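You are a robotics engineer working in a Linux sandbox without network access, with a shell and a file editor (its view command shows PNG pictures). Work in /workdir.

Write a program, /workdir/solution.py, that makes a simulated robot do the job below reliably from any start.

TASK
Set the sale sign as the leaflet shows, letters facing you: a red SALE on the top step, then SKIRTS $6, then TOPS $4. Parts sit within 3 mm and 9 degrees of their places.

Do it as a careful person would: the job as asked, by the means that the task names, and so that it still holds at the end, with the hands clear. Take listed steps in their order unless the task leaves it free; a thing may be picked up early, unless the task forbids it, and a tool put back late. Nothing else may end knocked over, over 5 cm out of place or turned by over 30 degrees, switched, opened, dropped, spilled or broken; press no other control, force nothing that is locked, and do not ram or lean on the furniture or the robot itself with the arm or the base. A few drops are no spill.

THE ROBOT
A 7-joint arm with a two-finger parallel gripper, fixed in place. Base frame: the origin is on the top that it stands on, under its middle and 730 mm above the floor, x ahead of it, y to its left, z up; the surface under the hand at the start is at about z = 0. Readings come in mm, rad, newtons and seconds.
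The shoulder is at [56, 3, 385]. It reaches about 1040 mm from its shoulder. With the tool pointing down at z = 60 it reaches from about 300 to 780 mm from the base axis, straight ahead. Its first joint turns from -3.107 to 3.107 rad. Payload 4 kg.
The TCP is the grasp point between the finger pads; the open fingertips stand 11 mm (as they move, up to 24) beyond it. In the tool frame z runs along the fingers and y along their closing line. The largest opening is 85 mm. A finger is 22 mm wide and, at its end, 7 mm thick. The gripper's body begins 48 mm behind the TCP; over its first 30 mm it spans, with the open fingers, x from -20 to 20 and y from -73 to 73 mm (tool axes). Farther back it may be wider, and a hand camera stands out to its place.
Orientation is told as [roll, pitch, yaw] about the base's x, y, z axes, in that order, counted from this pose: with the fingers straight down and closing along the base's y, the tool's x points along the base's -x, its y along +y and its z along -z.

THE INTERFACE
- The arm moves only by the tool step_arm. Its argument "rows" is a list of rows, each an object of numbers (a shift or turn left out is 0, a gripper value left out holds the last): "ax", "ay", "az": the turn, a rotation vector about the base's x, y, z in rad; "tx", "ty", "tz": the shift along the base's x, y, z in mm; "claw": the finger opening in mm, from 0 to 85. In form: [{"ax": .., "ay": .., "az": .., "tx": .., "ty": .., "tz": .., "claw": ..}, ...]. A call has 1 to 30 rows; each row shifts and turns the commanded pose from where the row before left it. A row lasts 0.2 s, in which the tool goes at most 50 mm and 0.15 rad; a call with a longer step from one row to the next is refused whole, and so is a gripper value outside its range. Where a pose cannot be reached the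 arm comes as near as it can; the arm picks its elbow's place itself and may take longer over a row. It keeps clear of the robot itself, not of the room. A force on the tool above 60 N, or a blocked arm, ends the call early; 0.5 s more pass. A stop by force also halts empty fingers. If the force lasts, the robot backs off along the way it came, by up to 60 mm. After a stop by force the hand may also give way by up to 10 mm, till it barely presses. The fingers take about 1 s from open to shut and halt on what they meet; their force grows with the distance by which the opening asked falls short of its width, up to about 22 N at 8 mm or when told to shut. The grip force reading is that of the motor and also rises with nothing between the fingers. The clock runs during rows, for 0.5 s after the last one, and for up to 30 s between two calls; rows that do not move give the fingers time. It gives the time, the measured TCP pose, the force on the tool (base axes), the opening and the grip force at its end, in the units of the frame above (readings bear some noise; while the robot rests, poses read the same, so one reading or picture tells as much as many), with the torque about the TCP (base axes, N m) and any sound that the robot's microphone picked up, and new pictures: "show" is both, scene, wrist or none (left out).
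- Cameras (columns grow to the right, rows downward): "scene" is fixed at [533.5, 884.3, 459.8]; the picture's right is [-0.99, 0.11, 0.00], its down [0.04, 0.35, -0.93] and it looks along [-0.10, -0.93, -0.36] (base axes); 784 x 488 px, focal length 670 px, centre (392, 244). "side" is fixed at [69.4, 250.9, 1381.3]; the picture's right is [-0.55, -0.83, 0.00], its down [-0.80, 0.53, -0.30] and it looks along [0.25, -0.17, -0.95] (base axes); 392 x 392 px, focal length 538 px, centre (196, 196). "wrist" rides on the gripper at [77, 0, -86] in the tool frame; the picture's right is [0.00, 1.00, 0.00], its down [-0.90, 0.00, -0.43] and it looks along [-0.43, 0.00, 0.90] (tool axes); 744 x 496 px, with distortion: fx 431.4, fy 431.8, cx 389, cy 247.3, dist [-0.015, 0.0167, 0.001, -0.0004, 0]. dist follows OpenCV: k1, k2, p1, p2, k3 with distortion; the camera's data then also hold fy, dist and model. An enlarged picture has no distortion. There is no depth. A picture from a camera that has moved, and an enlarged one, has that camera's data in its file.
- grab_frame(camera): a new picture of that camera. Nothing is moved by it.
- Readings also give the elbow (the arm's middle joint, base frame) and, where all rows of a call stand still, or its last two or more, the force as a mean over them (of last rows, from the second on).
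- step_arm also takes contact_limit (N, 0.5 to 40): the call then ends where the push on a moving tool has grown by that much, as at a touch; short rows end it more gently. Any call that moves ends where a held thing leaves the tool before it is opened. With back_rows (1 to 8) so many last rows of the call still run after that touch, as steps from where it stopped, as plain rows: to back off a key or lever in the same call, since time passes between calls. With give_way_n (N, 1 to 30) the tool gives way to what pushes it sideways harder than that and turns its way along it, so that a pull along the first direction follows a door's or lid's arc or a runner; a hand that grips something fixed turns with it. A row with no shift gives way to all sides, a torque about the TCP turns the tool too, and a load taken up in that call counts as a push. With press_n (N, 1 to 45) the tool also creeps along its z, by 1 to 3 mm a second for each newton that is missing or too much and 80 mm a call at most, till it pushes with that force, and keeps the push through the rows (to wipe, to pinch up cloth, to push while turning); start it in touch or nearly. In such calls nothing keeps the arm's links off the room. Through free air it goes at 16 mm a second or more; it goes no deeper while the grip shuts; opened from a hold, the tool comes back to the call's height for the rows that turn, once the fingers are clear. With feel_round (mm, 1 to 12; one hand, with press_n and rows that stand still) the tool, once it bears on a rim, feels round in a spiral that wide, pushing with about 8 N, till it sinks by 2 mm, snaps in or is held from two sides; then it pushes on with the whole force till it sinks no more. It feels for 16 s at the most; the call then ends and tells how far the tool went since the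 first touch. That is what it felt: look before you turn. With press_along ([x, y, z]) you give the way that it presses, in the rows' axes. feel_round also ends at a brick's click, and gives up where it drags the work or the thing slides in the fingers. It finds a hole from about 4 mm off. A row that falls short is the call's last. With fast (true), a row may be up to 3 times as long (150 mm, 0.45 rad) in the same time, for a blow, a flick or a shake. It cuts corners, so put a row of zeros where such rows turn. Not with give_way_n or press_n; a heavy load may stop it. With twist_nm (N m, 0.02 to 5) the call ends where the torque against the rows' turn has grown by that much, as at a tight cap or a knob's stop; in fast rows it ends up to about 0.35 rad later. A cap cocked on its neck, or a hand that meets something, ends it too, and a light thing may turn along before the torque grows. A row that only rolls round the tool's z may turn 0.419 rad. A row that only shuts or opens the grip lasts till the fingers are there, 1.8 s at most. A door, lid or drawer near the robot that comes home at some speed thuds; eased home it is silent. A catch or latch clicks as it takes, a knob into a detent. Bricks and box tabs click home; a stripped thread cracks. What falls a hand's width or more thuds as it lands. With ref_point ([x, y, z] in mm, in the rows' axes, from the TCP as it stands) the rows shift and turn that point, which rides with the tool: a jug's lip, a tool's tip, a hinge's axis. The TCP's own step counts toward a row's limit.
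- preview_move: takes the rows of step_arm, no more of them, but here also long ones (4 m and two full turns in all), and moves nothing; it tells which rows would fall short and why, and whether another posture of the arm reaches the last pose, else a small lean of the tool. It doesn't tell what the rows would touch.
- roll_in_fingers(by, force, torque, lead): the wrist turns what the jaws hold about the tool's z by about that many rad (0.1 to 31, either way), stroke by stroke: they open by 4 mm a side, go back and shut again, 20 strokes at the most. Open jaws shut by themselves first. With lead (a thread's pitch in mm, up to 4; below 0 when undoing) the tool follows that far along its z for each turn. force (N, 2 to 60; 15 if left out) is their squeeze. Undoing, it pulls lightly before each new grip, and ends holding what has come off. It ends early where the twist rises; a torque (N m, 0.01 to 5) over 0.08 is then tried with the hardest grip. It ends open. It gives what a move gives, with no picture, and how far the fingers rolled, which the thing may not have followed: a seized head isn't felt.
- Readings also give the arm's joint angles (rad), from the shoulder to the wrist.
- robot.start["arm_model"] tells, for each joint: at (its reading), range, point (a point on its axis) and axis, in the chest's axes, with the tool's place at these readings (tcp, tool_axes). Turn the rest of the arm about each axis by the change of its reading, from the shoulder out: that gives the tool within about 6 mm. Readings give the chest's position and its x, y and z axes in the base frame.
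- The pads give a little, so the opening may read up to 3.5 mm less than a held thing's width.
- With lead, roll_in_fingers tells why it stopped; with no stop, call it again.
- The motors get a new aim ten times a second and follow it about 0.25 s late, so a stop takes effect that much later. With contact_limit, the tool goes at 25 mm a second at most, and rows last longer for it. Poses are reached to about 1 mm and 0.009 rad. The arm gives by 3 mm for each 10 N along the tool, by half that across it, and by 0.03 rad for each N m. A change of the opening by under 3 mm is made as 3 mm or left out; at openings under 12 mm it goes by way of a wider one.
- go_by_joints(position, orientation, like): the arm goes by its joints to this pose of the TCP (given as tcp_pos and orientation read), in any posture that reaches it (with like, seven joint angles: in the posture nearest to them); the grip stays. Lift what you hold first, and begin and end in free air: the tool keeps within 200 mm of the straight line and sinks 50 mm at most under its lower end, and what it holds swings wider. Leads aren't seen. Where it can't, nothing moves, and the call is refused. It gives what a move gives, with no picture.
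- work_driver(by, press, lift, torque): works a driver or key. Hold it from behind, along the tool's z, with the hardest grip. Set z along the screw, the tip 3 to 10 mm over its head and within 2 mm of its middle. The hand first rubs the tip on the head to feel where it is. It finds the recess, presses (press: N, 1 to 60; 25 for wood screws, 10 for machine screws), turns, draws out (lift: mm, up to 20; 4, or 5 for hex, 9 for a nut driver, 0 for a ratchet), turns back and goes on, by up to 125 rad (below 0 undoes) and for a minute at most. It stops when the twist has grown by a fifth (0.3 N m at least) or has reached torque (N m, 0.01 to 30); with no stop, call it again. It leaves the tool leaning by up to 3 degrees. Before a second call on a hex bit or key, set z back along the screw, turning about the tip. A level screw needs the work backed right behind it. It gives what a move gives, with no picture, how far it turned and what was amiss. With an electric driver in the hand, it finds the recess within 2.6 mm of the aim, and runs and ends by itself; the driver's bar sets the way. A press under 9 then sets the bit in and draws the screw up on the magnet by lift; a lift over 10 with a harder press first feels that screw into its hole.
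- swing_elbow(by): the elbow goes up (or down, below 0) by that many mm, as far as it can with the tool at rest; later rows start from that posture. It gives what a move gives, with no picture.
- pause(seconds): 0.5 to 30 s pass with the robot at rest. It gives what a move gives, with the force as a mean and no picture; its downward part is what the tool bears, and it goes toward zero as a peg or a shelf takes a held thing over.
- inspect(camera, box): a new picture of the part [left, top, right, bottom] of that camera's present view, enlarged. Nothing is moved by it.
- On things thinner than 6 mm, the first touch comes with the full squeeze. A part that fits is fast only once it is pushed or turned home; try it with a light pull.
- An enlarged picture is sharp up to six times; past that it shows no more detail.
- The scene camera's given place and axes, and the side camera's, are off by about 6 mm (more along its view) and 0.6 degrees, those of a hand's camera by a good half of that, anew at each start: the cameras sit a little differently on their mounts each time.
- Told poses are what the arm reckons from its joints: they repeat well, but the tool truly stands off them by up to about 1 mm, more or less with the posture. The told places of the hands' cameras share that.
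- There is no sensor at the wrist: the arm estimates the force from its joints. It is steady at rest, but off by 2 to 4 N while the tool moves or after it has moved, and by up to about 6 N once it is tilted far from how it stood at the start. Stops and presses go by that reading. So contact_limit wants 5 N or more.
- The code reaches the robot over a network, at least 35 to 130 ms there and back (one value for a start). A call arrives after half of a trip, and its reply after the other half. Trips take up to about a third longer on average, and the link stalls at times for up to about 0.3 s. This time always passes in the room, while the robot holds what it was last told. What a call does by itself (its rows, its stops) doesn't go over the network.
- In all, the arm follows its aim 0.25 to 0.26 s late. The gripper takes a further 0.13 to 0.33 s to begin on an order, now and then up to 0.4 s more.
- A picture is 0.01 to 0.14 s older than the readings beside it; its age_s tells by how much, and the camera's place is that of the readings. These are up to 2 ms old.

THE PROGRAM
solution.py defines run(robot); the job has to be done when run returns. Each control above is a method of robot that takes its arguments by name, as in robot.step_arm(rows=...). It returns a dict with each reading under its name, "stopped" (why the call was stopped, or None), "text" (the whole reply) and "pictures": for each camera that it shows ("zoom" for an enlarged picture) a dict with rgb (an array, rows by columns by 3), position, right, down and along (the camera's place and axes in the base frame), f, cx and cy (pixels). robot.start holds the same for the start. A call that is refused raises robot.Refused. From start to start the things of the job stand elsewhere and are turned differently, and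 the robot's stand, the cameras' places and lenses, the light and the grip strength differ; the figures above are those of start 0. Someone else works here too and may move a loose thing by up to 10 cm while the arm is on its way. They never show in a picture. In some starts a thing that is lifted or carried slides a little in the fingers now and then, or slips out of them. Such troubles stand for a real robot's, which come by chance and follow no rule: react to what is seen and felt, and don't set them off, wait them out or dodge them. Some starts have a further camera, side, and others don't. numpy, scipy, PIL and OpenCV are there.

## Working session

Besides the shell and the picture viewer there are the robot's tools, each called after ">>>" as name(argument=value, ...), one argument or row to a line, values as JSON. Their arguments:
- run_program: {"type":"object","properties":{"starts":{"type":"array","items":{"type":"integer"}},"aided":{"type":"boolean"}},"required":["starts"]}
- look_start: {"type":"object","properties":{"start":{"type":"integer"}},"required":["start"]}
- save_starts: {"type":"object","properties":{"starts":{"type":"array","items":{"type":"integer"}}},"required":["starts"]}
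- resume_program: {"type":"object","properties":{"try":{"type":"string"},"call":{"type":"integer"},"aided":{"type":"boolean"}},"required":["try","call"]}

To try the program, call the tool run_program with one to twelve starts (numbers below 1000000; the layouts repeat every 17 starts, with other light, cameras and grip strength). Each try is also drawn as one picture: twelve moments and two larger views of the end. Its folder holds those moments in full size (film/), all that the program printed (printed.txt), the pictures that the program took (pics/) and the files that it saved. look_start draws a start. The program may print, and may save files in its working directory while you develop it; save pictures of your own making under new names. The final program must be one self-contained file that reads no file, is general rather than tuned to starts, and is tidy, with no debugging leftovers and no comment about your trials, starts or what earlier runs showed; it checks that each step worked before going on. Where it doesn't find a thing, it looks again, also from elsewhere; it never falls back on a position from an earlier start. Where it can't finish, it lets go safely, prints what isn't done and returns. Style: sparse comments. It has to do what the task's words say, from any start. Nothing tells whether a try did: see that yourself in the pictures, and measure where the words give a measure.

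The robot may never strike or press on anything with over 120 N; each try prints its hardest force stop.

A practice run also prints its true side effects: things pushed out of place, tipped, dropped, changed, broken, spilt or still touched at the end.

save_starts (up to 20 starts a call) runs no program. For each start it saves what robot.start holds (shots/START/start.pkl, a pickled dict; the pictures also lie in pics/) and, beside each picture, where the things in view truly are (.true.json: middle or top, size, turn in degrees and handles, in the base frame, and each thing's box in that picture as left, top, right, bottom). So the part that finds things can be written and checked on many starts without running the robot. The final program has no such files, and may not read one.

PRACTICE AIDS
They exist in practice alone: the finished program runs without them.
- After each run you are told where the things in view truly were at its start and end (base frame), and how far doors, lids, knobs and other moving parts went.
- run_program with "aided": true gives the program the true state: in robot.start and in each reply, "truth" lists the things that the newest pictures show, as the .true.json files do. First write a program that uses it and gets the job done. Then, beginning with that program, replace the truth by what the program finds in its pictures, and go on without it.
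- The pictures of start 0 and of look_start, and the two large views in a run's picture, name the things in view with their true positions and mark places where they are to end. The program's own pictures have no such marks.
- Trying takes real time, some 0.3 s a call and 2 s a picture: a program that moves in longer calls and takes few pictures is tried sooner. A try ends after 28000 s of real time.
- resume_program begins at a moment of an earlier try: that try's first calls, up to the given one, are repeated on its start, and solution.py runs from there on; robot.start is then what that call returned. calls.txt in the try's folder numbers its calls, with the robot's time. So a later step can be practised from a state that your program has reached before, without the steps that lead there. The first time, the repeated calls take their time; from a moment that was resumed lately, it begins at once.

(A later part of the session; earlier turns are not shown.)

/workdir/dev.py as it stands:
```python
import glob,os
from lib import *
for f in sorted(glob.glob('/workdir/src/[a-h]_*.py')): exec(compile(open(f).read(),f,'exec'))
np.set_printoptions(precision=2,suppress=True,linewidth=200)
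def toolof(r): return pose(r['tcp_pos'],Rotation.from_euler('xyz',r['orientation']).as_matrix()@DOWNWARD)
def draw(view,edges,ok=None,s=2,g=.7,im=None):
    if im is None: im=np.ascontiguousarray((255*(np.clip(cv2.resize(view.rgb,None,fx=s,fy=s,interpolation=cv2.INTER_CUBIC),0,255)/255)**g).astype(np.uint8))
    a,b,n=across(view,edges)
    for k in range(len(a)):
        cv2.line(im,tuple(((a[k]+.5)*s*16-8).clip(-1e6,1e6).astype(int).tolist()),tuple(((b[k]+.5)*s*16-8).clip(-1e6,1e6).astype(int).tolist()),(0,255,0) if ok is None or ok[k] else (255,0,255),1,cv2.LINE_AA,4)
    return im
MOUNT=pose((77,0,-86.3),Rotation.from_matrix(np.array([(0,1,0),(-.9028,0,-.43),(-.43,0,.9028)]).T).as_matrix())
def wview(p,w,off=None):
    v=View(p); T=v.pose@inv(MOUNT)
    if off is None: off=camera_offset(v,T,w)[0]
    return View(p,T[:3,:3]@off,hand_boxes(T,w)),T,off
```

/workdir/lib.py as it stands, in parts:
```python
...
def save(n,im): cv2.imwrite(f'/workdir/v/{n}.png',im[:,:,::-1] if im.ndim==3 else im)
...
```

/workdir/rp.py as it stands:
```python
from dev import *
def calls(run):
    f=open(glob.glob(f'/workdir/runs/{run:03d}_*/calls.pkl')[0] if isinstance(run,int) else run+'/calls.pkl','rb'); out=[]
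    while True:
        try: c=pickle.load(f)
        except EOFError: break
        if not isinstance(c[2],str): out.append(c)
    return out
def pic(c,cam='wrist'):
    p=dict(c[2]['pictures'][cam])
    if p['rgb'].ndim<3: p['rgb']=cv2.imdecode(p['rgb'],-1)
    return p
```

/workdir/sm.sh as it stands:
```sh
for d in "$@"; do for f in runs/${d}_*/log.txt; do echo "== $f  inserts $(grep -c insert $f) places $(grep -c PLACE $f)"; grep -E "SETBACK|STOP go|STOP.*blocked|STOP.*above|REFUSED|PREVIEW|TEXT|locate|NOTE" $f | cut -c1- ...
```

>>> run_program(
  starts=[17,18,21,22,23,24,25,26,27,28,29,30],
  aided=true,
)

```text
start 17: the program ran to its end; ended at 536 s after 344 calls; force stops 0; side effects: none; picture: runs/011_start17/film.png
truly, at the start (base frame, mm): sign block middle [366.0, 34.0, 28.0], turned -141.0 degrees; letter tile middle [172.0, -149.0, 27.0], turned -135.0 degrees; letter tile middle [213.0, -190.0, 27.0], turned -135.0 degrees; letter tile middle [183.0, -220.0, 27.0], turned -135.0 degrees; letter tile middle [254.0, -231.0, 27.0], turned -135.0 degrees; letter tile middle [679.0, 197.0, 27.0], turned -134.0 degrees; letter tile middle [667.0, 268.0, 27.0], turned -134.0 degrees; letter tile middle [709.0, 228.0, 27.0], turned -134.0 degrees; letter tile middle [566.0, 247.0, 27.0], turned -134.0 degrees; letter tile middle [111.0, -210.0, 27.0], turned -135.0 degrees; letter tile middle [536.0, 216.0, 27.0], turned -134.0 degrees; price tile middle [244.0, -159.0, 27.0], turned -135.0 degrees; price tile middle [578.0, 176.0, 27.0], turned -134.0 degrees; letter tile middle [649.0, 166.0, 27.0], turned -134.0 degrees; letter tile middle [203.0, -118.0, 27.0], turned -135.0 degrees; letter tile middle [224.0,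 -261.0, 27.0], turned -135.0 degrees
truly, at the end (base frame, mm): sign block middle [366.0, 34.0, 28.0], turned -141.0 degrees; letter tile middle [441.0, 31.0, 67.0], turned -141.0 degrees; letter tile middle [412.0, 7.0, 67.0], turned -140.0 degrees; letter tile middle [383.0, -17.0, 67.0], turned -141.0 degrees; letter tile middle [355.0, -40.0, 67.0], turned -140.0 degrees; letter tile middle [336.0, 10.0, 47.0], turned -141.0 degrees; letter tile middle [450.0, 103.0, 47.0], turned -141.0 degrees; letter tile middle [422.0, 79.0, 47.0], turned -141.0 degrees; letter tile middle [394.0, 56.0, 47.0], turned -140.0 degrees; letter tile middle [447.0, 164.0, 27.0], turned -141.0 degrees; letter tile middle [480.0, 127.0, 47.0], turned -141.0 degrees; price tile middle [250.0, 4.0, 27.0], turned -141.0 degrees; price tile middle [253.0, -58.0, 47.0], turned -141.0 degrees; letter tile middle [364.0, 33.0, 47.0], turned -141.0 degrees; letter tile middle [419.0, 141.0, 27.0], turned -140.0 degrees; letter tile middle [390.0, 119.0, 27.0], turned -140.0 degrees

start 18: the program ran to its end; ended at 583 s after 332 calls; force stops 0; side effects: none; picture: runs/011_start18/film.png
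truly, at the start (base frame, mm): sign block middle [452.0, 55.0, 28.0], turned 132.0 degrees; letter tile middle [208.0, -184.0, 27.0], turned -135.0 degrees; letter tile middle [249.0, -225.0, 27.0], turned -135.0 degrees; letter tile middle [218.0, -256.0, 27.0], turned -135.0 degrees; letter tile middle [290.0, -266.0, 27.0], turned -135.0 degrees; letter tile middle [723.0, 168.0, 27.0], turned -138.0 degrees; letter tile middle [716.0, 240.0, 27.0], turned -138.0 degrees; letter tile middle [755.0, 197.0, 27.0], turned -138.0 degrees; letter tile middle [613.0, 224.0, 27.0], turned -138.0 degrees; letter tile middle [147.0, -245.0, 27.0], turned -135.0 degrees; letter tile middle [582.0, 195.0, 27.0], turned -138.0 degrees; price tile middle [279.0, -195.0, 27.0], turned -135.0 degrees; price tile middle [621.0, 153.0, 27.0], turned -138.0 degrees; letter tile middle [692.0, 139.0, 27.0], turned -138.0 degrees; letter tile middle [238.0, -154.0, 27.0], turned -135.0 degrees; letter tile middle [259.0, -297.0, 27.0], turned -135.0 degrees
truly, at the end (base frame, mm): sign block middle [451.0, 55.0, 28.0], turned 132.0 degrees; letter tile middle [451.0, -19.0, 67.0], turned 132.0 degrees; letter tile middle [426.0, 8.0, 67.0], turned 132.0 degrees; letter tile middle [402.0, 35.0, 67.0], turned 132.0 degrees; letter tile middle [377.0, 63.0, 67.0], turned 132.0 degrees; letter tile middle [425.0, 84.0, 47.0], turned 132.0 degrees; letter tile middle [524.0, -26.0, 47.0], turned 132.0 degrees; letter tile middle [499.0, 2.0, 47.0], turned 132.0 degrees; letter tile middle [474.0, 29.0, 47.0], turned 132.0 degrees; letter tile middle [586.0, -20.0, 27.0], turned 132.0 degrees; letter tile middle [549.0, -53.0, 47.0], turned 132.0 degrees; price tile middle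 [415.0, 170.0, 27.0], turned 132.0 degrees; price tile middle [353.0, 163.0, 47.0], turned 132.0 degrees; letter tile middle [449.0, 56.0, 47.0], turned 132.0 degrees; letter tile middle [561.0, 8.0, 27.0], turned 132.0 degrees; letter tile middle [536.0, 35.0, 27.0], turned 132.0 degrees

start 21: the program ran to its end; ended at 491 s after 338 calls; force stops 0; side effects: none; picture: runs/011_start21/film.png
truly, at the start (base frame, mm): sign block middle [415.0, -82.0, 28.0], turned -131.0 degrees; letter tile middle [172.0, -219.0, 27.0], turned -135.0 degrees; letter tile middle [213.0, -260.0, 27.0], turned -135.0 degrees; letter tile middle [183.0, -291.0, 27.0], turned -135.0 degrees; letter tile middle [254.0, -301.0, 27.0], turned -135.0 degrees; letter tile middle [680.0, 123.0, 27.0], turned -141.0 degrees; letter tile middle [677.0, 195.0, 27.0], turned -141.0 degrees; letter tile middle [714.0, 150.0, 27.0], turned -141.0 degrees; letter tile middle [574.0, 186.0, 27.0], turned -141.0 degrees; letter tile middle [111.0, -280.0, 27.0], turned -135.0 degrees; letter tile middle [540.0, 158.0, 27.0], turned -141.0 degrees; price tile middle [244.0, -230.0, 27.0], turned -135.0 degrees; price tile middle [577.0, 113.0, 27.0], turned -141.0 degrees; letter tile middle [647.0, 96.0, 27.0], turned -141.0 degrees; letter tile middle [203.0, -189.0, 27.0], turned -135.0 degrees; letter tile middle [224.0, -332.0, 27.0], turned -135.0 degrees
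truly, at the end (base frame, mm): sign block middle [416.0, -82.0, 28.0], turned -131.0 degrees; letter tile middle [490.0, -73.0, 67.0], turned -132.0 degrees; letter tile middle [465.0, -101.0, 67.0], turned -131.0 degrees; letter tile middle [441.0, -129.0, 67.0], turned -132.0 degrees; letter tile middle [417.0, -156.0, 67.0], turned -132.0 degrees; letter tile middle [390.0, -111.0, 47.0], turned -132.0 degrees; letter tile middle [488.0, 0.0, 47.0], turned -132.0 degrees; letter tile middle [464.0, -28.0, 47.0], turned -131.0 degrees; letter tile middle [439.0, -56.0, 47.0], turned -131.0 degrees; letter tile middle [475.0, 60.0, 27.0], turned -132.0 degrees; letter tile middle [512.0, 27.0, 47.0], turned -132.0 degrees; price tile middle [307.0, -130.0, 27.0], turned -131.0 degrees; price tile middle [320.0, -191.0, 47.0], turned -131.0 degrees; letter tile middle [415.0, -83.0, 47.0], turned -132.0 degrees; letter tile middle [450.0, 32.0, 27.0], turned -131.0 degrees; letter tile middle [426.0, 5.0, 27.0], turned -131.0 degrees

start 22: the program ran to its end; ended at 451 s after 294 calls; force stops 0; side effects: none; picture: runs/011_start22/film.png
truly, at the start (base frame, mm): sign block middle [389.0, 158.0, 28.0], turned -89.0 degrees; letter tile middle [268.0, -133.0, 27.0], turned -86.0 degrees; letter tile middle [326.0, -129.0, 27.0], turned -86.0 degrees; letter tile middle [329.0, -172.0, 27.0], turned -86.0 degrees; letter tile middle [384.0, -125.0, 27.0], turned -86.0 degrees; letter tile middle [403.0, 468.0, 27.0], turned -90.0 degrees; letter tile middle [346.0, 512.0, 27.0], turned -90.0 degrees; letter tile middle [404.0, 511.0, 27.0], turned -90.0 degrees; letter tile middle [287.0, 426.0, 27.0], turned -90.0 degrees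; letter tile middle [274.0, -219.0, 27.0], turned -86.0 degrees; letter tile middle [287.0, 383.0, 27.0], turned -90.0 degrees; price tile middle [323.0, -86.0, 27.0], turned -86.0 degrees; price tile middle [345.0, 383.0, 27.0], turned -90.0 degrees; letter tile middle [403.0, 425.0, 27.0], turned -90.0 degrees; letter tile middle [265.0, -90.0, 27.0], turned -86.0 degrees; letter tile middle [387.0, -168.0, 27.0], turned -86.0 degrees
truly, at the end (base frame, mm): sign block middle [389.0, 158.0, 28.0], turned -89.0 degrees; letter tile middle [437.0, 214.0, 67.0], turned -89.0 degrees; letter tile middle [438.0, 178.0, 67.0], turned -89.0 degrees; letter tile middle [439.0, 140.0, 67.0], turned -89.0 degrees; letter tile middle [440.0, 103.0, 67.0], turned -89.0 degrees; letter tile middle [390.0, 118.0, 47.0], turned -89.0 degrees; letter tile middle [386.0, 266.0, 47.0], turned -89.0 degrees; letter tile middle [387.0, 229.0, 47.0], turned -89.0 degrees; letter tile middle [388.0, 192.0, 47.0], turned -89.0 degrees; letter tile middle [335.0, 303.0, 27.0], turned -89.0 degrees; letter tile middle [385.0, 303.0, 47.0], turned -89.0 degrees; price tile middle [342.0, 48.0, 27.0], turned -89.0 degrees; price tile middle [392.0, 11.0, 47.0], turned -89.0 degrees; letter tile middle [388.0, 155.0, 47.0], turned -89.0 degrees; letter tile middle [336.0, 266.0, 27.0], turned -89.0 degrees; letter tile middle [337.0, 228.0, 27.0], turned -89.0 degrees

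start 23: the program ran to its end; ended at 468 s after 294 calls; force stops 0; side effects: none; picture: runs/011_start23/film.png
truly, at the start (base frame, mm): sign block middle [373.0, 160.0, 28.0], turned -93.0 degrees; letter tile middle [277.0, -134.0, 27.0], turned -90.0 degrees; letter tile middle [335.0, -134.0, 27.0], turned -90.0 degrees; letter tile middle [335.0, -177.0, 27.0], turned -90.0 degrees; letter tile middle [393.0, -134.0, 27.0], turned -90.0 degrees; letter tile middle [389.0, 467.0, 27.0], turned -93.0 degrees; letter tile middle [333.0, 512.0, 27.0], turned -93.0 degrees; letter tile middle [391.0, 510.0, 27.0], turned -93.0 degrees; letter tile middle [271.0, 429.0, 27.0], turned -93.0 degrees; letter tile middle [277.0, -220.0, 27.0], turned -90.0 degrees; letter tile middle [269.0, 386.0, 27.0], turned -93.0 degrees; price tile middle [335.0, -91.0, 27.0], turned -90.0 degrees; price tile middle [327.0, 383.0, 27.0], turned -93.0 degrees; letter tile middle [387.0, 424.0, 27.0], turned -93.0 degrees; letter tile middle [277.0, -91.0, 27.0], turned -90.0 degrees; letter tile middle [393.0, -177.0, 27.0], turned -90.0 degrees
truly, at the end (base frame, mm): sign block middle [373.0, 160.0, 28.0], turned -93.0 degrees; letter tile middle [426.0, 213.0, 67.0], turned -94.0 degrees; letter tile middle [424.0, 176.0, 67.0], turned -94.0 degrees; letter tile middle [422.0, 139.0, 67.0], turned -94.0 degrees; letter tile middle [421.0, 102.0, 67.0], turned -93.0 degrees; letter tile middle [372.0, 121.0, 47.0], turned -93.0 degrees; letter tile middle [379.0, 269.0, 47.0], turned -94.0 degrees; letter tile middle [377.0, 232.0, 47.0], turned -94.0 degrees; letter tile middle [375.0, 196.0, 47.0], turned -94.0 degrees; letter tile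 middle [331.0, 309.0, 27.0], turned -94.0 degrees; letter tile middle [381.0, 306.0, 47.0], turned -93.0 degrees; price tile middle [317.0, 54.0, 27.0], turned -93.0 degrees; price tile middle [366.0, 14.0, 47.0], turned -93.0 degrees; letter tile middle [373.0, 158.0, 47.0], turned -93.0 degrees; letter tile middle [329.0, 272.0, 27.0], turned -94.0 degrees; letter tile middle [327.0, 234.0, 27.0], turned -94.0 degrees

start 24: the program ran to its end; ended at 451 s after 297 calls; force stops 0; side effects: none; picture: runs/011_start24/film.png
truly, at the start (base frame, mm): sign block middle [417.0, -138.0, 28.0], turned -139.0 degrees; letter tile middle [133.0, -234.0, 27.0], turned -137.0 degrees; letter tile middle [173.0, -276.0, 27.0], turned -137.0 degrees; letter tile middle [142.0, -306.0, 27.0], turned -137.0 degrees; letter tile middle [213.0, -318.0, 27.0], turned -137.0 degrees; letter tile middle [643.0, 78.0, 27.0], turned -140.0 degrees; letter tile middle [639.0, 150.0, 27.0], turned -140.0 degrees; letter tile middle [676.0, 105.0, 27.0], turned -140.0 degrees; letter tile middle [536.0, 140.0, 27.0], turned -140.0 degrees; letter tile middle [71.0, -293.0, 27.0], turned -137.0 degrees; letter tile middle [503.0, 112.0, 27.0], turned -140.0 degrees; price tile middle [204.0, -247.0, 27.0], turned -137.0 degrees; price tile middle [540.0, 67.0, 27.0], turned -140.0 degrees; letter tile middle [610.0, 50.0, 27.0], turned -140.0 degrees; letter tile middle [165.0, -205.0, 27.0], turned -137.0 degrees; letter tile middle [181.0, -348.0, 27.0], turned -137.0 degrees
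truly, at the end (base frame, mm): sign block middle [417.0, -138.0, 28.0], turned -139.0 degrees; letter tile middle [491.0, -140.0, 67.0], turned -140.0 degrees; letter tile middle [463.0, -164.0, 67.0], turned -140.0 degrees; letter tile middle [436.0, -187.0, 67.0], turned -140.0 degrees; letter tile middle [407.0, -212.0, 67.0], turned -140.0 degrees; letter tile middle [387.0, -164.0, 47.0], turned -140.0 degrees; letter tile middle [500.0, -67.0, 47.0], turned -140.0 degrees; letter tile middle [471.0, -91.0, 47.0], turned -140.0 degrees; letter tile middle [443.0, -115.0, 47.0], turned -140.0 degrees; letter tile middle [495.0, -5.0, 27.0], turned -140.0 degrees; letter tile middle [527.0, -43.0, 47.0], turned -140.0 degrees; price tile middle [301.0, -171.0, 27.0], turned -140.0 degrees; price tile middle [307.0, -233.0, 47.0], turned -140.0 degrees; letter tile middle [415.0, -139.0, 47.0], turned -140.0 degrees; letter tile middle [467.0, -29.0, 27.0], turned -140.0 degrees; letter tile middle [439.0, -53.0, 27.0], turned -140.0 degrees

start 25: the program ran to its end; ended at 466 s after 342 calls; force stops 0; side effects: sign tile is still touched; picture: runs/011_start25/film.png
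truly, at the start (base frame, mm): sign block middle [357.0, -152.0, 28.0], turned -137.0 degrees; letter tile middle [101.0, -290.0, 27.0], turned -135.0 degrees; letter tile middle [142.0, -331.0, 27.0], turned -135.0 degrees; letter tile middle [112.0, -362.0, 27.0], turned -135.0 degrees; letter tile middle [183.0, -372.0, 27.0], turned -135.0 degrees; letter tile middle [621.0, 53.0, 27.0], turned -137.0 degrees; letter tile middle [613.0, 125.0, 27.0], turned -137.0 degrees; letter tile middle [652.0, 82.0, 27.0], turned -137.0 degrees; letter tile middle [510.0, 109.0, 27.0], turned -137.0 degrees; letter tile middle [41.0, -351.0, 27.0], turned -135.0 degrees; letter tile middle [479.0, 79.0, 27.0], turned -137.0 degrees; price tile middle [173.0, -301.0, 27.0], turned -135.0 degrees; price tile middle [518.0, 37.0, 27.0], turned -137.0 degrees; letter tile middle [589.0, 24.0, 27.0], turned -137.0 degrees; letter tile middle [132.0, -260.0, 27.0], turned -135.0 degrees; letter tile middle [153.0, -403.0, 27.0], turned -135.0 degrees
truly, at the end (base frame, mm): sign block middle [350.0, -161.0, 28.0], turned -137.0 degrees; letter tile middle [424.0, -160.0, 67.0], turned -137.0 degrees; letter tile middle [397.0, -185.0, 67.0], turned -137.0 degrees; letter tile middle [370.0, -210.0, 67.0], turned -137.0 degrees; letter tile middle [343.0, -235.0, 67.0], turned -137.0 degrees; letter tile middle [621.0, 53.0, 27.0], turned -137.0 degrees; letter tile middle [613.0, 125.0, 27.0], turned -137.0 degrees; letter tile middle [652.0, 82.0, 27.0], turned -137.0 degrees; letter tile middle [510.0, 109.0, 27.0], turned -137.0 degrees; letter tile middle [41.0, -351.0, 27.0], turned -135.0 degrees; letter tile middle [457.0, -60.0, 135.0], turned -137.0 degrees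; price tile middle [173.0, -301.0, 27.0], turned -135.0 degrees; price tile middle [518.0, 37.0, 27.0], turned -137.0 degrees; letter tile middle [589.0, 24.0, 27.0], turned -137.0 degrees; letter tile middle [132.0, -260.0, 27.0], turned -135.0 degrees; letter tile middle [153.0, -402.0, 27.0], turned -135.0 degrees
not done: too many setbacks

start 26: the program ran to its end; ended at 469 s after 303 calls; force stops 0; side effects: none; picture: runs/011_start26/film.png
truly, at the start (base frame, mm): sign block middle [395.0, 158.0, 28.0], turned -94.0 degrees; letter tile middle [255.0, -133.0, 27.0], turned -89.0 degrees; letter tile middle [313.0, -132.0, 27.0], turned -89.0 degrees; letter tile middle [314.0, -175.0, 27.0], turned -89.0 degrees; letter tile middle [371.0, -131.0, 27.0], turned -89.0 degrees; letter tile middle [388.0, 476.0, 27.0], turned -90.0 degrees; letter tile middle [330.0, 518.0, 27.0], turned -90.0 degrees; letter tile middle [388.0, 519.0, 27.0], turned -90.0 degrees; letter tile middle [272.0, 432.0, 27.0], turned -90.0 degrees; letter tile middle [256.0, -219.0, 27.0], turned -89.0 degrees; letter tile middle [272.0, 389.0, 27.0], turned -90.0 degrees; price tile middle [312.0, -89.0, 27.0], turned -89.0 degrees; price tile middle [330.0, 389.0, 27.0], turned -90.0 degrees; letter tile middle [388.0, 433.0, 27.0], turned -90.0 degrees; letter tile middle [254.0, -90.0, 27.0], turned -89.0 degrees; letter tile middle [372.0, -174.0, 27.0], turned -89.0 degrees
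truly, at the end (base frame, mm): sign block middle [395.0, 158.0, 28.0], turned -94.0 degrees; letter tile middle [449.0, 211.0, 67.0], turned -94.0 degrees; letter tile middle [446.0, 173.0, 67.0], turned -94.0 degrees; letter tile middle [443.0, 137.0, 67.0], turned -94.0 degrees; letter tile middle [441.0, 100.0, 67.0], turned -94.0 degrees; letter tile middle [392.0, 120.0, 47.0], turned -94.0 degrees; letter tile middle [402.0, 267.0, 47.0], turned -94.0 degrees; letter tile middle [399.0, 231.0, 47.0], turned -94.0 degrees; letter tile middle [397.0, 194.0, 47.0], turned -94.0 degrees; letter tile middle [355.0, 308.0, 27.0], turned -94.0 degrees; letter tile middle [405.0, 304.0, 47.0], turned -94.0 degrees; price tile middle [337.0, 53.0, 27.0], turned -94.0 degrees; price tile middle [384.0, 13.0, 47.0], turned -94.0 degrees; letter tile middle [394.0, 157.0, 47.0], turned -94.0 degrees; letter tile middle [352.0, 271.0, 27.0], turned -94.0 degrees; letter tile middle [350.0, 234.0, 27.0], turned -94.0 degrees

start 27: the program ran to its end; ended at 545 s after 334 calls; force stops 0; side effects: none; picture: runs/011_start27/film.png
truly, at the start (base frame, mm): sign block middle [435.0, -11.0, 28.0], turned -147.0 degrees; letter tile middle [172.0, -149.0, 27.0], turned -135.0 degrees; letter tile middle [213.0, -190.0, 27.0], turned -135.0 degrees; letter tile middle [183.0, -220.0, 27.0], turned -135.0 degrees; letter tile middle [254.0, -231.0, 27.0], turned -135.0 degrees; letter tile middle [685.0, 199.0, 27.0], turned -140.0 degrees; letter tile middle [680.0, 271.0, 27.0], turned -140.0 degrees; letter tile middle [718.0, 226.0, 27.0], turned -140.0 degrees; letter tile middle [577.0, 260.0, 27.0], turned -140.0 degrees; letter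 tile middle [111.0, -210.0, 27.0], turned -135.0 degrees; letter tile middle [544.0, 232.0, 27.0], turned -140.0 degrees; price tile middle [244.0, -159.0, 27.0], turned -135.0 degrees; price tile middle [582.0, 188.0, 27.0], turned -140.0 degrees; letter tile middle [652.0, 171.0, 27.0], turned -140.0 degrees; letter tile middle [203.0, -118.0, 27.0], turned -135.0 degrees; letter tile middle [224.0, -261.0, 27.0], turned -135.0 degrees
truly, at the end (base frame, mm): sign block middle [435.0, -11.0, 28.0], turned -147.0 degrees; letter tile middle [509.0, -22.0, 67.0], turned -147.0 degrees; letter tile middle [478.0, -44.0, 67.0], turned -146.0 degrees; letter tile middle [447.0, -63.0, 67.0], turned -146.0 degrees; letter tile middle [416.0, -84.0, 67.0], turned -146.0 degrees; letter tile middle [402.0, -33.0, 47.0], turned -146.0 degrees; letter tile middle [526.0, 49.0, 47.0], turned -146.0 degrees; letter tile middle [494.0, 28.0, 47.0], turned -146.0 degrees; letter tile middle [464.0, 8.0, 47.0], turned -146.0 degrees; letter tile middle [529.0, 110.0, 27.0], turned -146.0 degrees; letter tile middle [557.0, 69.0, 47.0], turned -146.0 degrees; price tile middle [316.0, -30.0, 27.0], turned -146.0 degrees; price tile middle [313.0, -92.0, 47.0], turned -146.0 degrees; letter tile middle [433.0, -12.0, 47.0], turned -146.0 degrees; letter tile middle [499.0, 90.0, 27.0], turned -146.0 degrees; letter tile middle [467.0, 70.0, 27.0], turned -146.0 degrees

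start 28: the program ran to its end; ended at 465 s after 301 calls; force stops 0; side effects: none; picture: runs/011_start28/film.png
truly, at the start (base frame, mm): sign block middle [431.0, -66.0, 28.0], turned -133.0 degrees; letter tile middle [158.0, -202.0, 27.0], turned -137.0 degrees; letter tile middle [197.0, -244.0, 27.0], turned -137.0 degrees; letter tile middle [166.0, -273.0, 27.0], turned -137.0 degrees; letter tile middle [237.0, -287.0, 27.0], turned -137.0 degrees; letter tile middle [682.0, 132.0, 27.0], turned -137.0 degrees; letter tile middle [673.0, 204.0, 27.0], turned -137.0 degrees; letter tile middle [713.0, 162.0, 27.0], turned -137.0 degrees; letter tile middle [571.0, 187.0, 27.0], turned -137.0 degrees; letter tile middle [95.0, -260.0, 27.0], turned -137.0 degrees; letter tile middle [540.0, 157.0, 27.0], turned -137.0 degrees; price tile middle [229.0, -215.0, 27.0], turned -137.0 degrees; price tile middle [580.0, 115.0, 27.0], turned -137.0 degrees; letter tile middle [651.0, 103.0, 27.0], turned -137.0 degrees; letter tile middle [190.0, -172.0, 27.0], turned -137.0 degrees; letter tile middle [205.0, -316.0, 27.0], turned -137.0 degrees
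truly, at the end (base frame, mm): sign block middle [431.0, -66.0, 28.0], turned -133.0 degrees; letter tile middle [506.0, -61.0, 67.0], turned -133.0 degrees; letter tile middle [480.0, -87.0, 67.0], turned -133.0 degrees; letter tile middle [455.0, -114.0, 67.0], turned -133.0 degrees; letter tile middle [429.0, -141.0, 67.0], turned -133.0 degrees; letter tile middle [405.0, -95.0, 47.0], turned -133.0 degrees; letter tile middle [505.0, 13.0, 47.0], turned -133.0 degrees; letter tile middle [480.0, -14.0, 47.0], turned -133.0 degrees; letter tile middle [455.0, -41.0, 47.0], turned -133.0 degrees; letter tile middle [495.0, 74.0, 27.0], turned -133.0 degrees; letter tile middle [531.0, 40.0, 47.0], turned -133.0 degrees; price tile middle [320.0, -112.0, 27.0], turned -133.0 degrees; price tile middle [331.0, -173.0, 47.0], turned -133.0 degrees; letter tile middle [430.0, -69.0, 47.0], turned -133.0 degrees; letter tile middle [469.0, 47.0, 27.0], turned -133.0 degrees; letter tile middle [444.0, 20.0, 27.0], turned -133.0 degrees

start 29: the program ran to its end; ended at 436 s after 290 calls; force stops 0; side effects: none; picture: runs/011_start29/film.png
truly, at the start (base frame, mm): sign block middle [375.0, 146.0, 28.0], turned -80.0 degrees; letter tile middle [277.0, -134.0, 27.0], turned -90.0 degrees; letter tile middle [335.0, -134.0, 27.0], turned -90.0 degrees; letter tile middle [335.0, -177.0, 27.0], turned -90.0 degrees; letter tile middle [393.0, -134.0, 27.0], turned -90.0 degrees; letter tile middle [401.0, 461.0, 27.0], turned -94.0 degrees; letter tile middle [345.0, 508.0, 27.0], turned -94.0 degrees; letter tile middle [403.0, 504.0, 27.0], turned -94.0 degrees; letter tile middle [282.0, 425.0, 27.0], turned -94.0 degrees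; letter tile middle [277.0, -220.0, 27.0], turned -90.0 degrees; letter tile middle [279.0, 383.0, 27.0], turned -94.0 degrees; price tile middle [335.0, -91.0, 27.0], turned -90.0 degrees; price tile middle [337.0, 379.0, 27.0], turned -94.0 degrees; letter tile middle [398.0, 418.0, 27.0], turned -94.0 degrees; letter tile middle [277.0, -91.0, 27.0], turned -90.0 degrees; letter tile middle [393.0, -177.0, 27.0], turned -90.0 degrees
truly, at the end (base frame, mm): sign block middle [375.0, 146.0, 28.0], turned -80.0 degrees; letter tile middle [415.0, 208.0, 67.0], turned -81.0 degrees; letter tile middle [422.0, 172.0, 67.0], turned -80.0 degrees; letter tile middle [428.0, 136.0, 67.0], turned -80.0 degrees; letter tile middle [434.0, 99.0, 67.0], turned -80.0 degrees; letter tile middle [382.0, 107.0, 47.0], turned -80.0 degrees; letter tile middle [357.0, 254.0, 47.0], turned -80.0 degrees; letter tile middle [364.0, 216.0, 47.0], turned -80.0 degrees; letter tile middle [369.0, 179.0, 47.0], turned -80.0 degrees; letter tile middle [301.0, 281.0, 27.0], turned -80.0 degrees; letter tile middle [351.0, 289.0, 47.0], turned -80.0 degrees; price tile middle [344.0, 29.0, 27.0], turned -80.0 degrees; price tile middle [400.0, 2.0, 47.0], turned -80.0 degrees; letter tile middle [376.0, 144.0, 47.0], turned -80.0 degrees; letter tile middle [307.0, 244.0, 27.0], turned -80.0 degrees; letter tile middle [314.0, 207.0, 27.0], turned -80.0 degrees

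start 30: the program ran to its end; ended at 518 s after 322 calls; force stops 0; side effects: none; picture: runs/011_start30/film.png
truly, at the start (base frame, mm): sign block middle [357.0, -89.0, 28.0], turned -134.0 degrees; letter tile middle [98.0, -206.0, 27.0], turned -134.0 degrees; letter tile middle [139.0, -246.0, 27.0], turned -134.0 degrees; letter tile middle [109.0, -277.0, 27.0], turned -134.0 degrees; letter tile middle [181.0, -287.0, 27.0], turned -134.0 degrees; letter tile middle [620.0, 129.0, 27.0], turned -132.0 degrees; letter tile middle [606.0, 200.0, 27.0], turned -132.0 degrees; letter tile middle [649.0, 161.0, 27.0], turned -132.0 degrees; letter tile middle [505.0, 175.0, 27.0], turned -132.0 degrees; letter tile middle [38.0, -268.0, 27.0], turned -134.0 degrees; letter tile middle [477.0, 143.0, 27.0], turned -132.0 degrees; price tile middle [169.0, -216.0, 27.0], turned -134.0 degrees; price tile middle [520.0, 104.0, 27.0], turned -132.0 degrees; letter tile middle [592.0, 97.0, 27.0], turned -132.0 degrees; letter tile middle [128.0, -175.0, 27.0], turned -134.0 degrees; letter tile middle [151.0, -318.0, 27.0], turned -134.0 degrees
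truly, at the end (base frame, mm): sign block middle [357.0, -89.0, 28.0], turned -134.0 degrees; letter tile middle [430.0, -85.0, 67.0], turned -134.0 degrees; letter tile middle [404.0, -111.0, 67.0], turned -134.0 degrees; letter tile middle [379.0, -137.0, 67.0], turned -134.0 degrees; letter tile middle [353.0, -164.0, 67.0], turned -134.0 degrees; letter tile middle [330.0, -117.0, 47.0], turned -135.0 degrees; letter tile middle [433.0, -11.0, 47.0], turned -135.0 degrees; letter tile middle [407.0, -38.0, 47.0], turned -134.0 degrees; letter tile middle [381.0, -64.0, 47.0], turned -134.0 degrees; letter tile middle [423.0, 50.0, 27.0], turned -135.0 degrees; letter tile middle [458.0, 15.0, 47.0], turned -134.0 degrees; price tile middle [244.0, -132.0, 27.0], turned -134.0 degrees; price tile middle [254.0, -194.0, 47.0], turned -134.0 degrees; letter tile middle [355.0, -91.0, 47.0], turned -134.0 degrees; letter tile middle [397.0, 23.0, 27.0], turned -135.0 degrees; letter tile middle [371.0, -4.0, 27.0], turned -134.0 degrees
```

```bash
cd /workdir; sed -i 's/SETBACK|STOP go/SLIPPED|SETBACK|STOP go/; s/|TEXT|locate|NOTE/|TEXT|NOTE/' sm.sh; N=6 sh sm.sh 011; for f in runs/011_*/log.txt; do echo $f $(grep -c locate $f) $(grep proof $f | awk '{print $NF}' | sort -n | head -1); done
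```

```text
== runs/011_start17/log.txt  inserts 23 places 20
13 32s PREVIEW would fall short: row 7 (row 7: the arm would meet the robot's body; short by 18.0 mm and 0.0 rad; no clear posture reaches the last pose from here; it does with the tool turn
13 32s SETBACK the slot is out of reach
17 43s PREVIEW would fall short: row 7 (row 7: the arm would meet the robot's body; short by 18.0 mm and 0.0 rad; no clear posture reaches the last pose from here; it does with the tool turn
17 43s SETBACK the slot is out of reach
344 536s   proof ('yellow', '4') ('yellow', '4') 0.95
== runs/011_start18/log.txt  inserts 24 places 18
19 48s REFUSED go_by_joints it found no way there; nothing moved
331 583s   proof ('yellow', '4') ('yellow', '4') 0.96
== runs/011_start21/log.txt  inserts 41 places 19
283 419s SETBACK the tile does not go in
338 491s   proof ('yellow', '4') ('yellow', '4') 0.96
== runs/011_start22/log.txt  inserts 19 places 18
294 451s   proof ('yellow', '4') ('yellow', '4') 0.94
== runs/011_start23/log.txt  inserts 19 places 18
294 468s   proof ('yellow', '4') ('yellow', '4') 0.96
== runs/011_start24/log.txt  inserts 24 places 18
297 451s   proof ('yellow', '4') ('yellow', '4') 0.93
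== runs/011_start25/log.txt  inserts 114 places 15
101 154s SETBACK the tile does not go in
125 185s SETBACK the tile does not go in
149 216s SETBACK the tile does not go in
173 248s SETBACK the tile does not go in
197 279s SETBACK the tile does not go in
221 310s SETBACK the tile does not go in
341 465s SETBACK the tile does not go in
== runs/011_start26/log.txt  inserts 18 places 18
13 46s STOP go_by_joints the arm was blocked (upper arm on something outside); the commanded pose is now the measured one [-1.9, -0.2, 0.2]
15 48s STOP go_by_joints the arm was blocked (upper arm on something outside); the commanded pose is now the measured one [-1.6, -0.3, -0.8]
17 51s STOP go_by_joints the arm was blocked (upper arm on something outside); the commanded pose is now the measured one [-1.2, 0.6, 0.7]
303 469s   proof ('yellow', '4') ('yellow', '4') 0.95
== runs/011_start27/log.txt  inserts 22 places 19
15 46s PREVIEW would fall short: row 7 (row 7: the arm would meet the robot's body; short by 18.0 mm and 0.0 rad; no clear posture reaches the last pose from here; it does with the tool turn
15 46s SETBACK the slot is out of reach
19 57s PREVIEW would fall short: row 7 (row 7: the arm would meet the robot's body; short by 18.0 mm and 0.0 rad; no clear posture reaches the last pose from here; it does with the tool turn
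19 57s SETBACK the slot is out of reach
22 58s PREVIEW would fall short: row 7 (row 7: the arm would meet the robot's body; short by 18.0 mm and 0.0 rad; no clear posture reaches the last pose from here; it does with the tool turn
22 58s SETBACK the slot is out of reach
334 545s   proof ('yellow', '4') ('yellow', '4') 0.94
== runs/011_start28/log.txt  inserts 23 places 18
301 464s   proof ('yellow', '4') ('yellow', '4') 0.94
== runs/011_start29/log.txt  inserts 18 places 18
290 436s   proof ('yellow', '4') ('yellow', '4') 0.96
== runs/011_start30/log.txt  inserts 26 places 19
322 518s   proof ('yellow', '4') ('yellow', '4') 0.95
runs/011_start17/log.txt 4 0.93
runs/011_start18/log.txt 4 0.94
runs/011_start21/log.txt 4 0.92
runs/011_start22/log.txt 4 0.93
runs/011_start23/log.txt 4 0.62
runs/011_start24/log.txt 4 0.91
runs/011_start25/log.txt 3
runs/011_start26/log.txt 4 0.75
runs/011_start27/log.txt 4 0.92
runs/011_start28/log.txt 4 0.92
runs/011_start29/log.txt 4 0.91
runs/011_start30/log.txt 4 0.93
```

```bash
cd /workdir && grep -v "  read" runs/011_start25/log.txt | grep -n -A40 "TAKE ('white', 'S')" | cut -c1-190 | head -56
```

```text
67:70 112s TAKE ('white', 'S') left rack 3 for 4 (0, 1) -18.00
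68-72 116s   track left rack [0.73 -1.04 0.35 | 0.2 0.0 -0.0] 0.98 False [(13, 13), (17, 17)]
69-74 118s   track left rack [-0.09 -0.01 0.11 | 0.2 0.0 0.0] 0.94 True [(6, 6), (17, 17)]
70-75 120s   at grasp [-0.65 -0.17 0.28 | 0.1 0.1 0.2]
71-76 122s   grip 8.10 29.30
72-78 124s   gauge [0.37 -0.12 -0.02 | -0.0 0.1 0.0] [0 0 0 0 1 1 1 1 1] 0.74 8.10
73-80 126s   gauge [1.10 -0.11 -0.03 | 0.0 -0.7 0.0] [1 1 1 0 0 0 0 1 1] 0.72 8.10
74-80 126s   track block [-0.06 0.07 0.15 | 0.1 0.0 -0.1] 0.96 False [(14, 14), (14, 14)]
75-81 126s PLACE ('white', 'S') block 4
76-82 128s   gauge [0.59 -0.08 0.06 | 0.0 -0.7 0.0] [0 0 0 1 1 1 0 1 0] 0.69 8.10
77-82 128s   track block [-0.07 -0.04 0.55 | 0.2 0.0 0.0] 0.83 True [(6, 13), (3, 3)]
78-82 128s   tile [0.55 -0.10 15.68 | -0.1 -0.7 -0.3]
79-83 130s STOP step_arm stopped in row 7: the force on the tool changed by as much as was asked; the commanded pose now lies on the row's line, as far along as the tool got [2.2, -0.4, 1.9]
80-83 130s   insert False [0.78 0.09 7.17] [2.2, -0.4, 1.9]
81-83 130s   gauge [0.12 -0.18 -0.01 | 0.0 -0.4 0.0] [1 1 1 1 1 1 1 0 0] 0.74 8.10
82-83 130s   track block [0.27 0.24 0.61 | 0.2 -0.0 -0.0] 0.75 True [(6, 13), (3, 3)]
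83-83 130s   tile [-0.50 -0.20 7.21 | -0.1 -0.5 -0.3]
84-85 132s STOP step_arm stopped in row 6: the force on the tool changed by as much as was asked; the commanded pose now lies on the row's line, as far along as the tool got [1.8, 0.8, 3.6]
85-85 132s   insert False [-0.56 -0.63  6.95] [1.8, 0.8, 3.6]
86-85 132s   gauge [0.23 -0.13 0.04 | 0.0 -0.4 0.0] [1 0 1 1 1 1 0 1 1] 0.69 8.10
87-85 132s   track block [-0.49 0.18 0.60 | 0.2 -0.1 0.0] 0.85 True [(6, 13), (3, 3)]
88-85 132s   tile [-0.62 -0.64 7.19 | -0.1 -0.9 0.2]
89-87 135s STOP step_arm stopped in row 6: the force on the tool changed by as much as was asked; the commanded pose now lies on the row's line, as far along as the tool got [-0.5, -0.9, 1.2
90-87 135s   insert False [0.16 0.08 7.66] [-0.5, -0.9, 1.2]
91-87 135s   gauge [0.15 -0.18 0.00 | 0.0 -0.3 0.0] [1 1 1 1 1 1 1 0 1] 0.77 8.10
92-87 135s   track block [-0.31 -0.20 0.54 | 0.1 0.0 -0.1] 0.80 True [(6, 13), (3, 3)]
93-87 135s   tile [-0.77 -0.31 7.33 | -0.1 0.2 -0.3]
94-89 138s STOP step_arm stopped in row 6: the force on the tool changed by as much as was asked; the commanded pose now lies on the row's line, as far along as the tool got [2.0, 0.8, 0.6]
95-89 138s   insert False [-1.01  0.72  7.05] [2.0, 0.8, 0.6]
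96-89 138s   gauge [-0.48 -0.19 0.02 | 0.0 0.2 0.0] [1 0 0 1 1 1 1 0 0] 0.72 8.10
97-89 138s   track block [-0.59 0.55 0.44 | 0.2 0.0 -0.0] 0.83 True [(6, 13), (3, 3)]
98-89 138s   tile [-0.42 0.43 7.24 | 0.1 0.2 0.1]
99-91 141s STOP step_arm stopped in row 6: the force on the tool changed by as much as was asked; the commanded pose now lies on the row's line, as far along as the tool got [2.1, 1.4, 1.6]
100-91 141s   insert False [ 0.9  -0.48  7.37] [2.1, 1.4, 1.6]
101-91 141s   gauge [-0.93 -0.24 0.04 | 0.0 0.1 -0.0] [1 1 1 1 0 1 0 1 1] 0.72 8.10
102-91 141s   track block [0.11 -0.08 0.52 | 0.2 -0.0 -0.0] 0.85 True [(6, 13), (3, 3)]
103-91 141s   tile [-0.97 -0.46 7.22 | 0.1 0.0 0.1]
104-93 144s STOP step_arm stopped in row 7: the force on the tool changed by as much as was asked; the commanded pose now lies on the row's line, as far along as the tool got [3.4, 2.5, 1.0]
105-93 144s   insert False [-1.84  0.47  7.21] [3.4, 2.5, 1.0]
106-93 144s   gauge [-0.52 -0.20 0.01 | 0.0 0.2 0.0] [1 0 0 1 1 1 1 0 0] 0.69 8.10
107-93 144s   track block [-0.04 -0.11 0.46 | 0.1 -0.0 -0.0] 0.72 True [(6, 13), (3, 3)]
```

```bash
cd /workdir && cat > t23.py <<'E'
from rp import *
import sys
C=calls(sys.argv[1]); ims=[]
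for n in map(int,sys.argv[2:]):
    p=pic(C[n]); im=p['rgb'][130:440,230:550]; ims.append(cv2.resize((255*(im/255.)**.7).astype(np.uint8),None,fx=2,fy=2,interpolation=cv2.INTER_CUBIC))
    print(n,C[n][2]['tcp_pos'],C[n][2]['wrist_force'],C[n][2]['wrist_torque'],C[n][2]['joint angles'],C[n][2]['elbow'])
    for t in C[n][2].get('truth',[]):
        if np.linalg.norm(np.array(t['centre'])-C[n][2]['tcp_pos'])<45 or 'block' in t['name']: print('    ',t)
while len(ims)%2: ims.append(ims[0]*0)
save('a',np.vstack([np.hstack(ims[k:k+2]) for k in range(0,len(ims),2)]))
E
python t23.py runs/011_start25 82 83 85 89
```

```text
82 [464.2, -52.1, 86.0] [1.0, 0.7, 0.4] [-0.15, 0.15, 0.13] [0.653, 1.309, 1.384, 2.028, -1.41, 1.292, -1.066] [391.1, 239.1, 488.0]
     {'name': 'sign block', 'centre': [357.0, -152.0, 28.0], 'size': [350.0, 150.0, 56.0], 'yaw': -137.0, 'tilt': 0, 'foot_top_z': [0.0, 56.0]}
     {'name': 'letter tile', 'centre': [462.0, -52.0, 59.0], 'size': [32.0, 8.0, 44.0], 'yaw': -137.0, 'tilt': 1, 'foot_top_z': [36.0, 81.0]}
83 [464.4, -52.0, 77.4] [2.2, -0.4, 1.9] [-0.01, 0.33, 0.19] [0.649, 1.321, 1.367, 2.025, -1.426, 1.279, -1.065] [392.0, 239.0, 482.9]
     {'name': 'sign block', 'centre': [357.0, -152.0, 28.0], 'size': [350.0, 150.0, 56.0], 'yaw': -137.0, 'tilt': 0, 'foot_top_z': [0.0, 56.0]}
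     {'name': 'letter tile', 'centre': [463.0, -52.0, 47.0], 'size': [32.0, 8.0, 44.0], 'yaw': -137.0, 'tilt': 2, 'foot_top_z': [25.0, 70.0]}
85 [464.6, -51.2, 77.2] [1.8, 0.8, 3.6] [-0.39, 0.33, 0.22] [0.653, 1.318, 1.361, 2.021, -1.419, 1.272, -1.066] [391.1, 240.0, 484.0]
     {'name': 'sign block', 'centre': [357.0, -152.0, 28.0], 'size': [350.0, 150.0, 56.0], 'yaw': -137.0, 'tilt': 0, 'foot_top_z': [0.0, 56.0]}
     {'name': 'letter tile', 'centre': [463.0, -52.0, 47.0], 'size': [32.0, 8.0, 44.0], 'yaw': -137.0, 'tilt': 1, 'foot_top_z': [25.0, 70.0]}
89 [465.6, -52.3, 77.4] [2.0, 0.8, 0.6] [0.08, 0.3, 0.18] [0.644, 1.306, 1.349, 2.025, -1.421, 1.258, -1.063] [391.8, 237.1, 489.1]
     {'name': 'sign block', 'centre': [358.0, -151.0, 28.0], 'size': [350.0, 150.0, 56.0], 'yaw': -137.0, 'tilt': 0, 'foot_top_z': [0.0, 56.0]}
     {'name': 'letter tile', 'centre': [464.0, -53.0, 47.0], 'size': [32.0, 8.0, 44.0], 'yaw': -137.0, 'tilt': 2, 'foot_top_z': [25.0, 70.0]}
```

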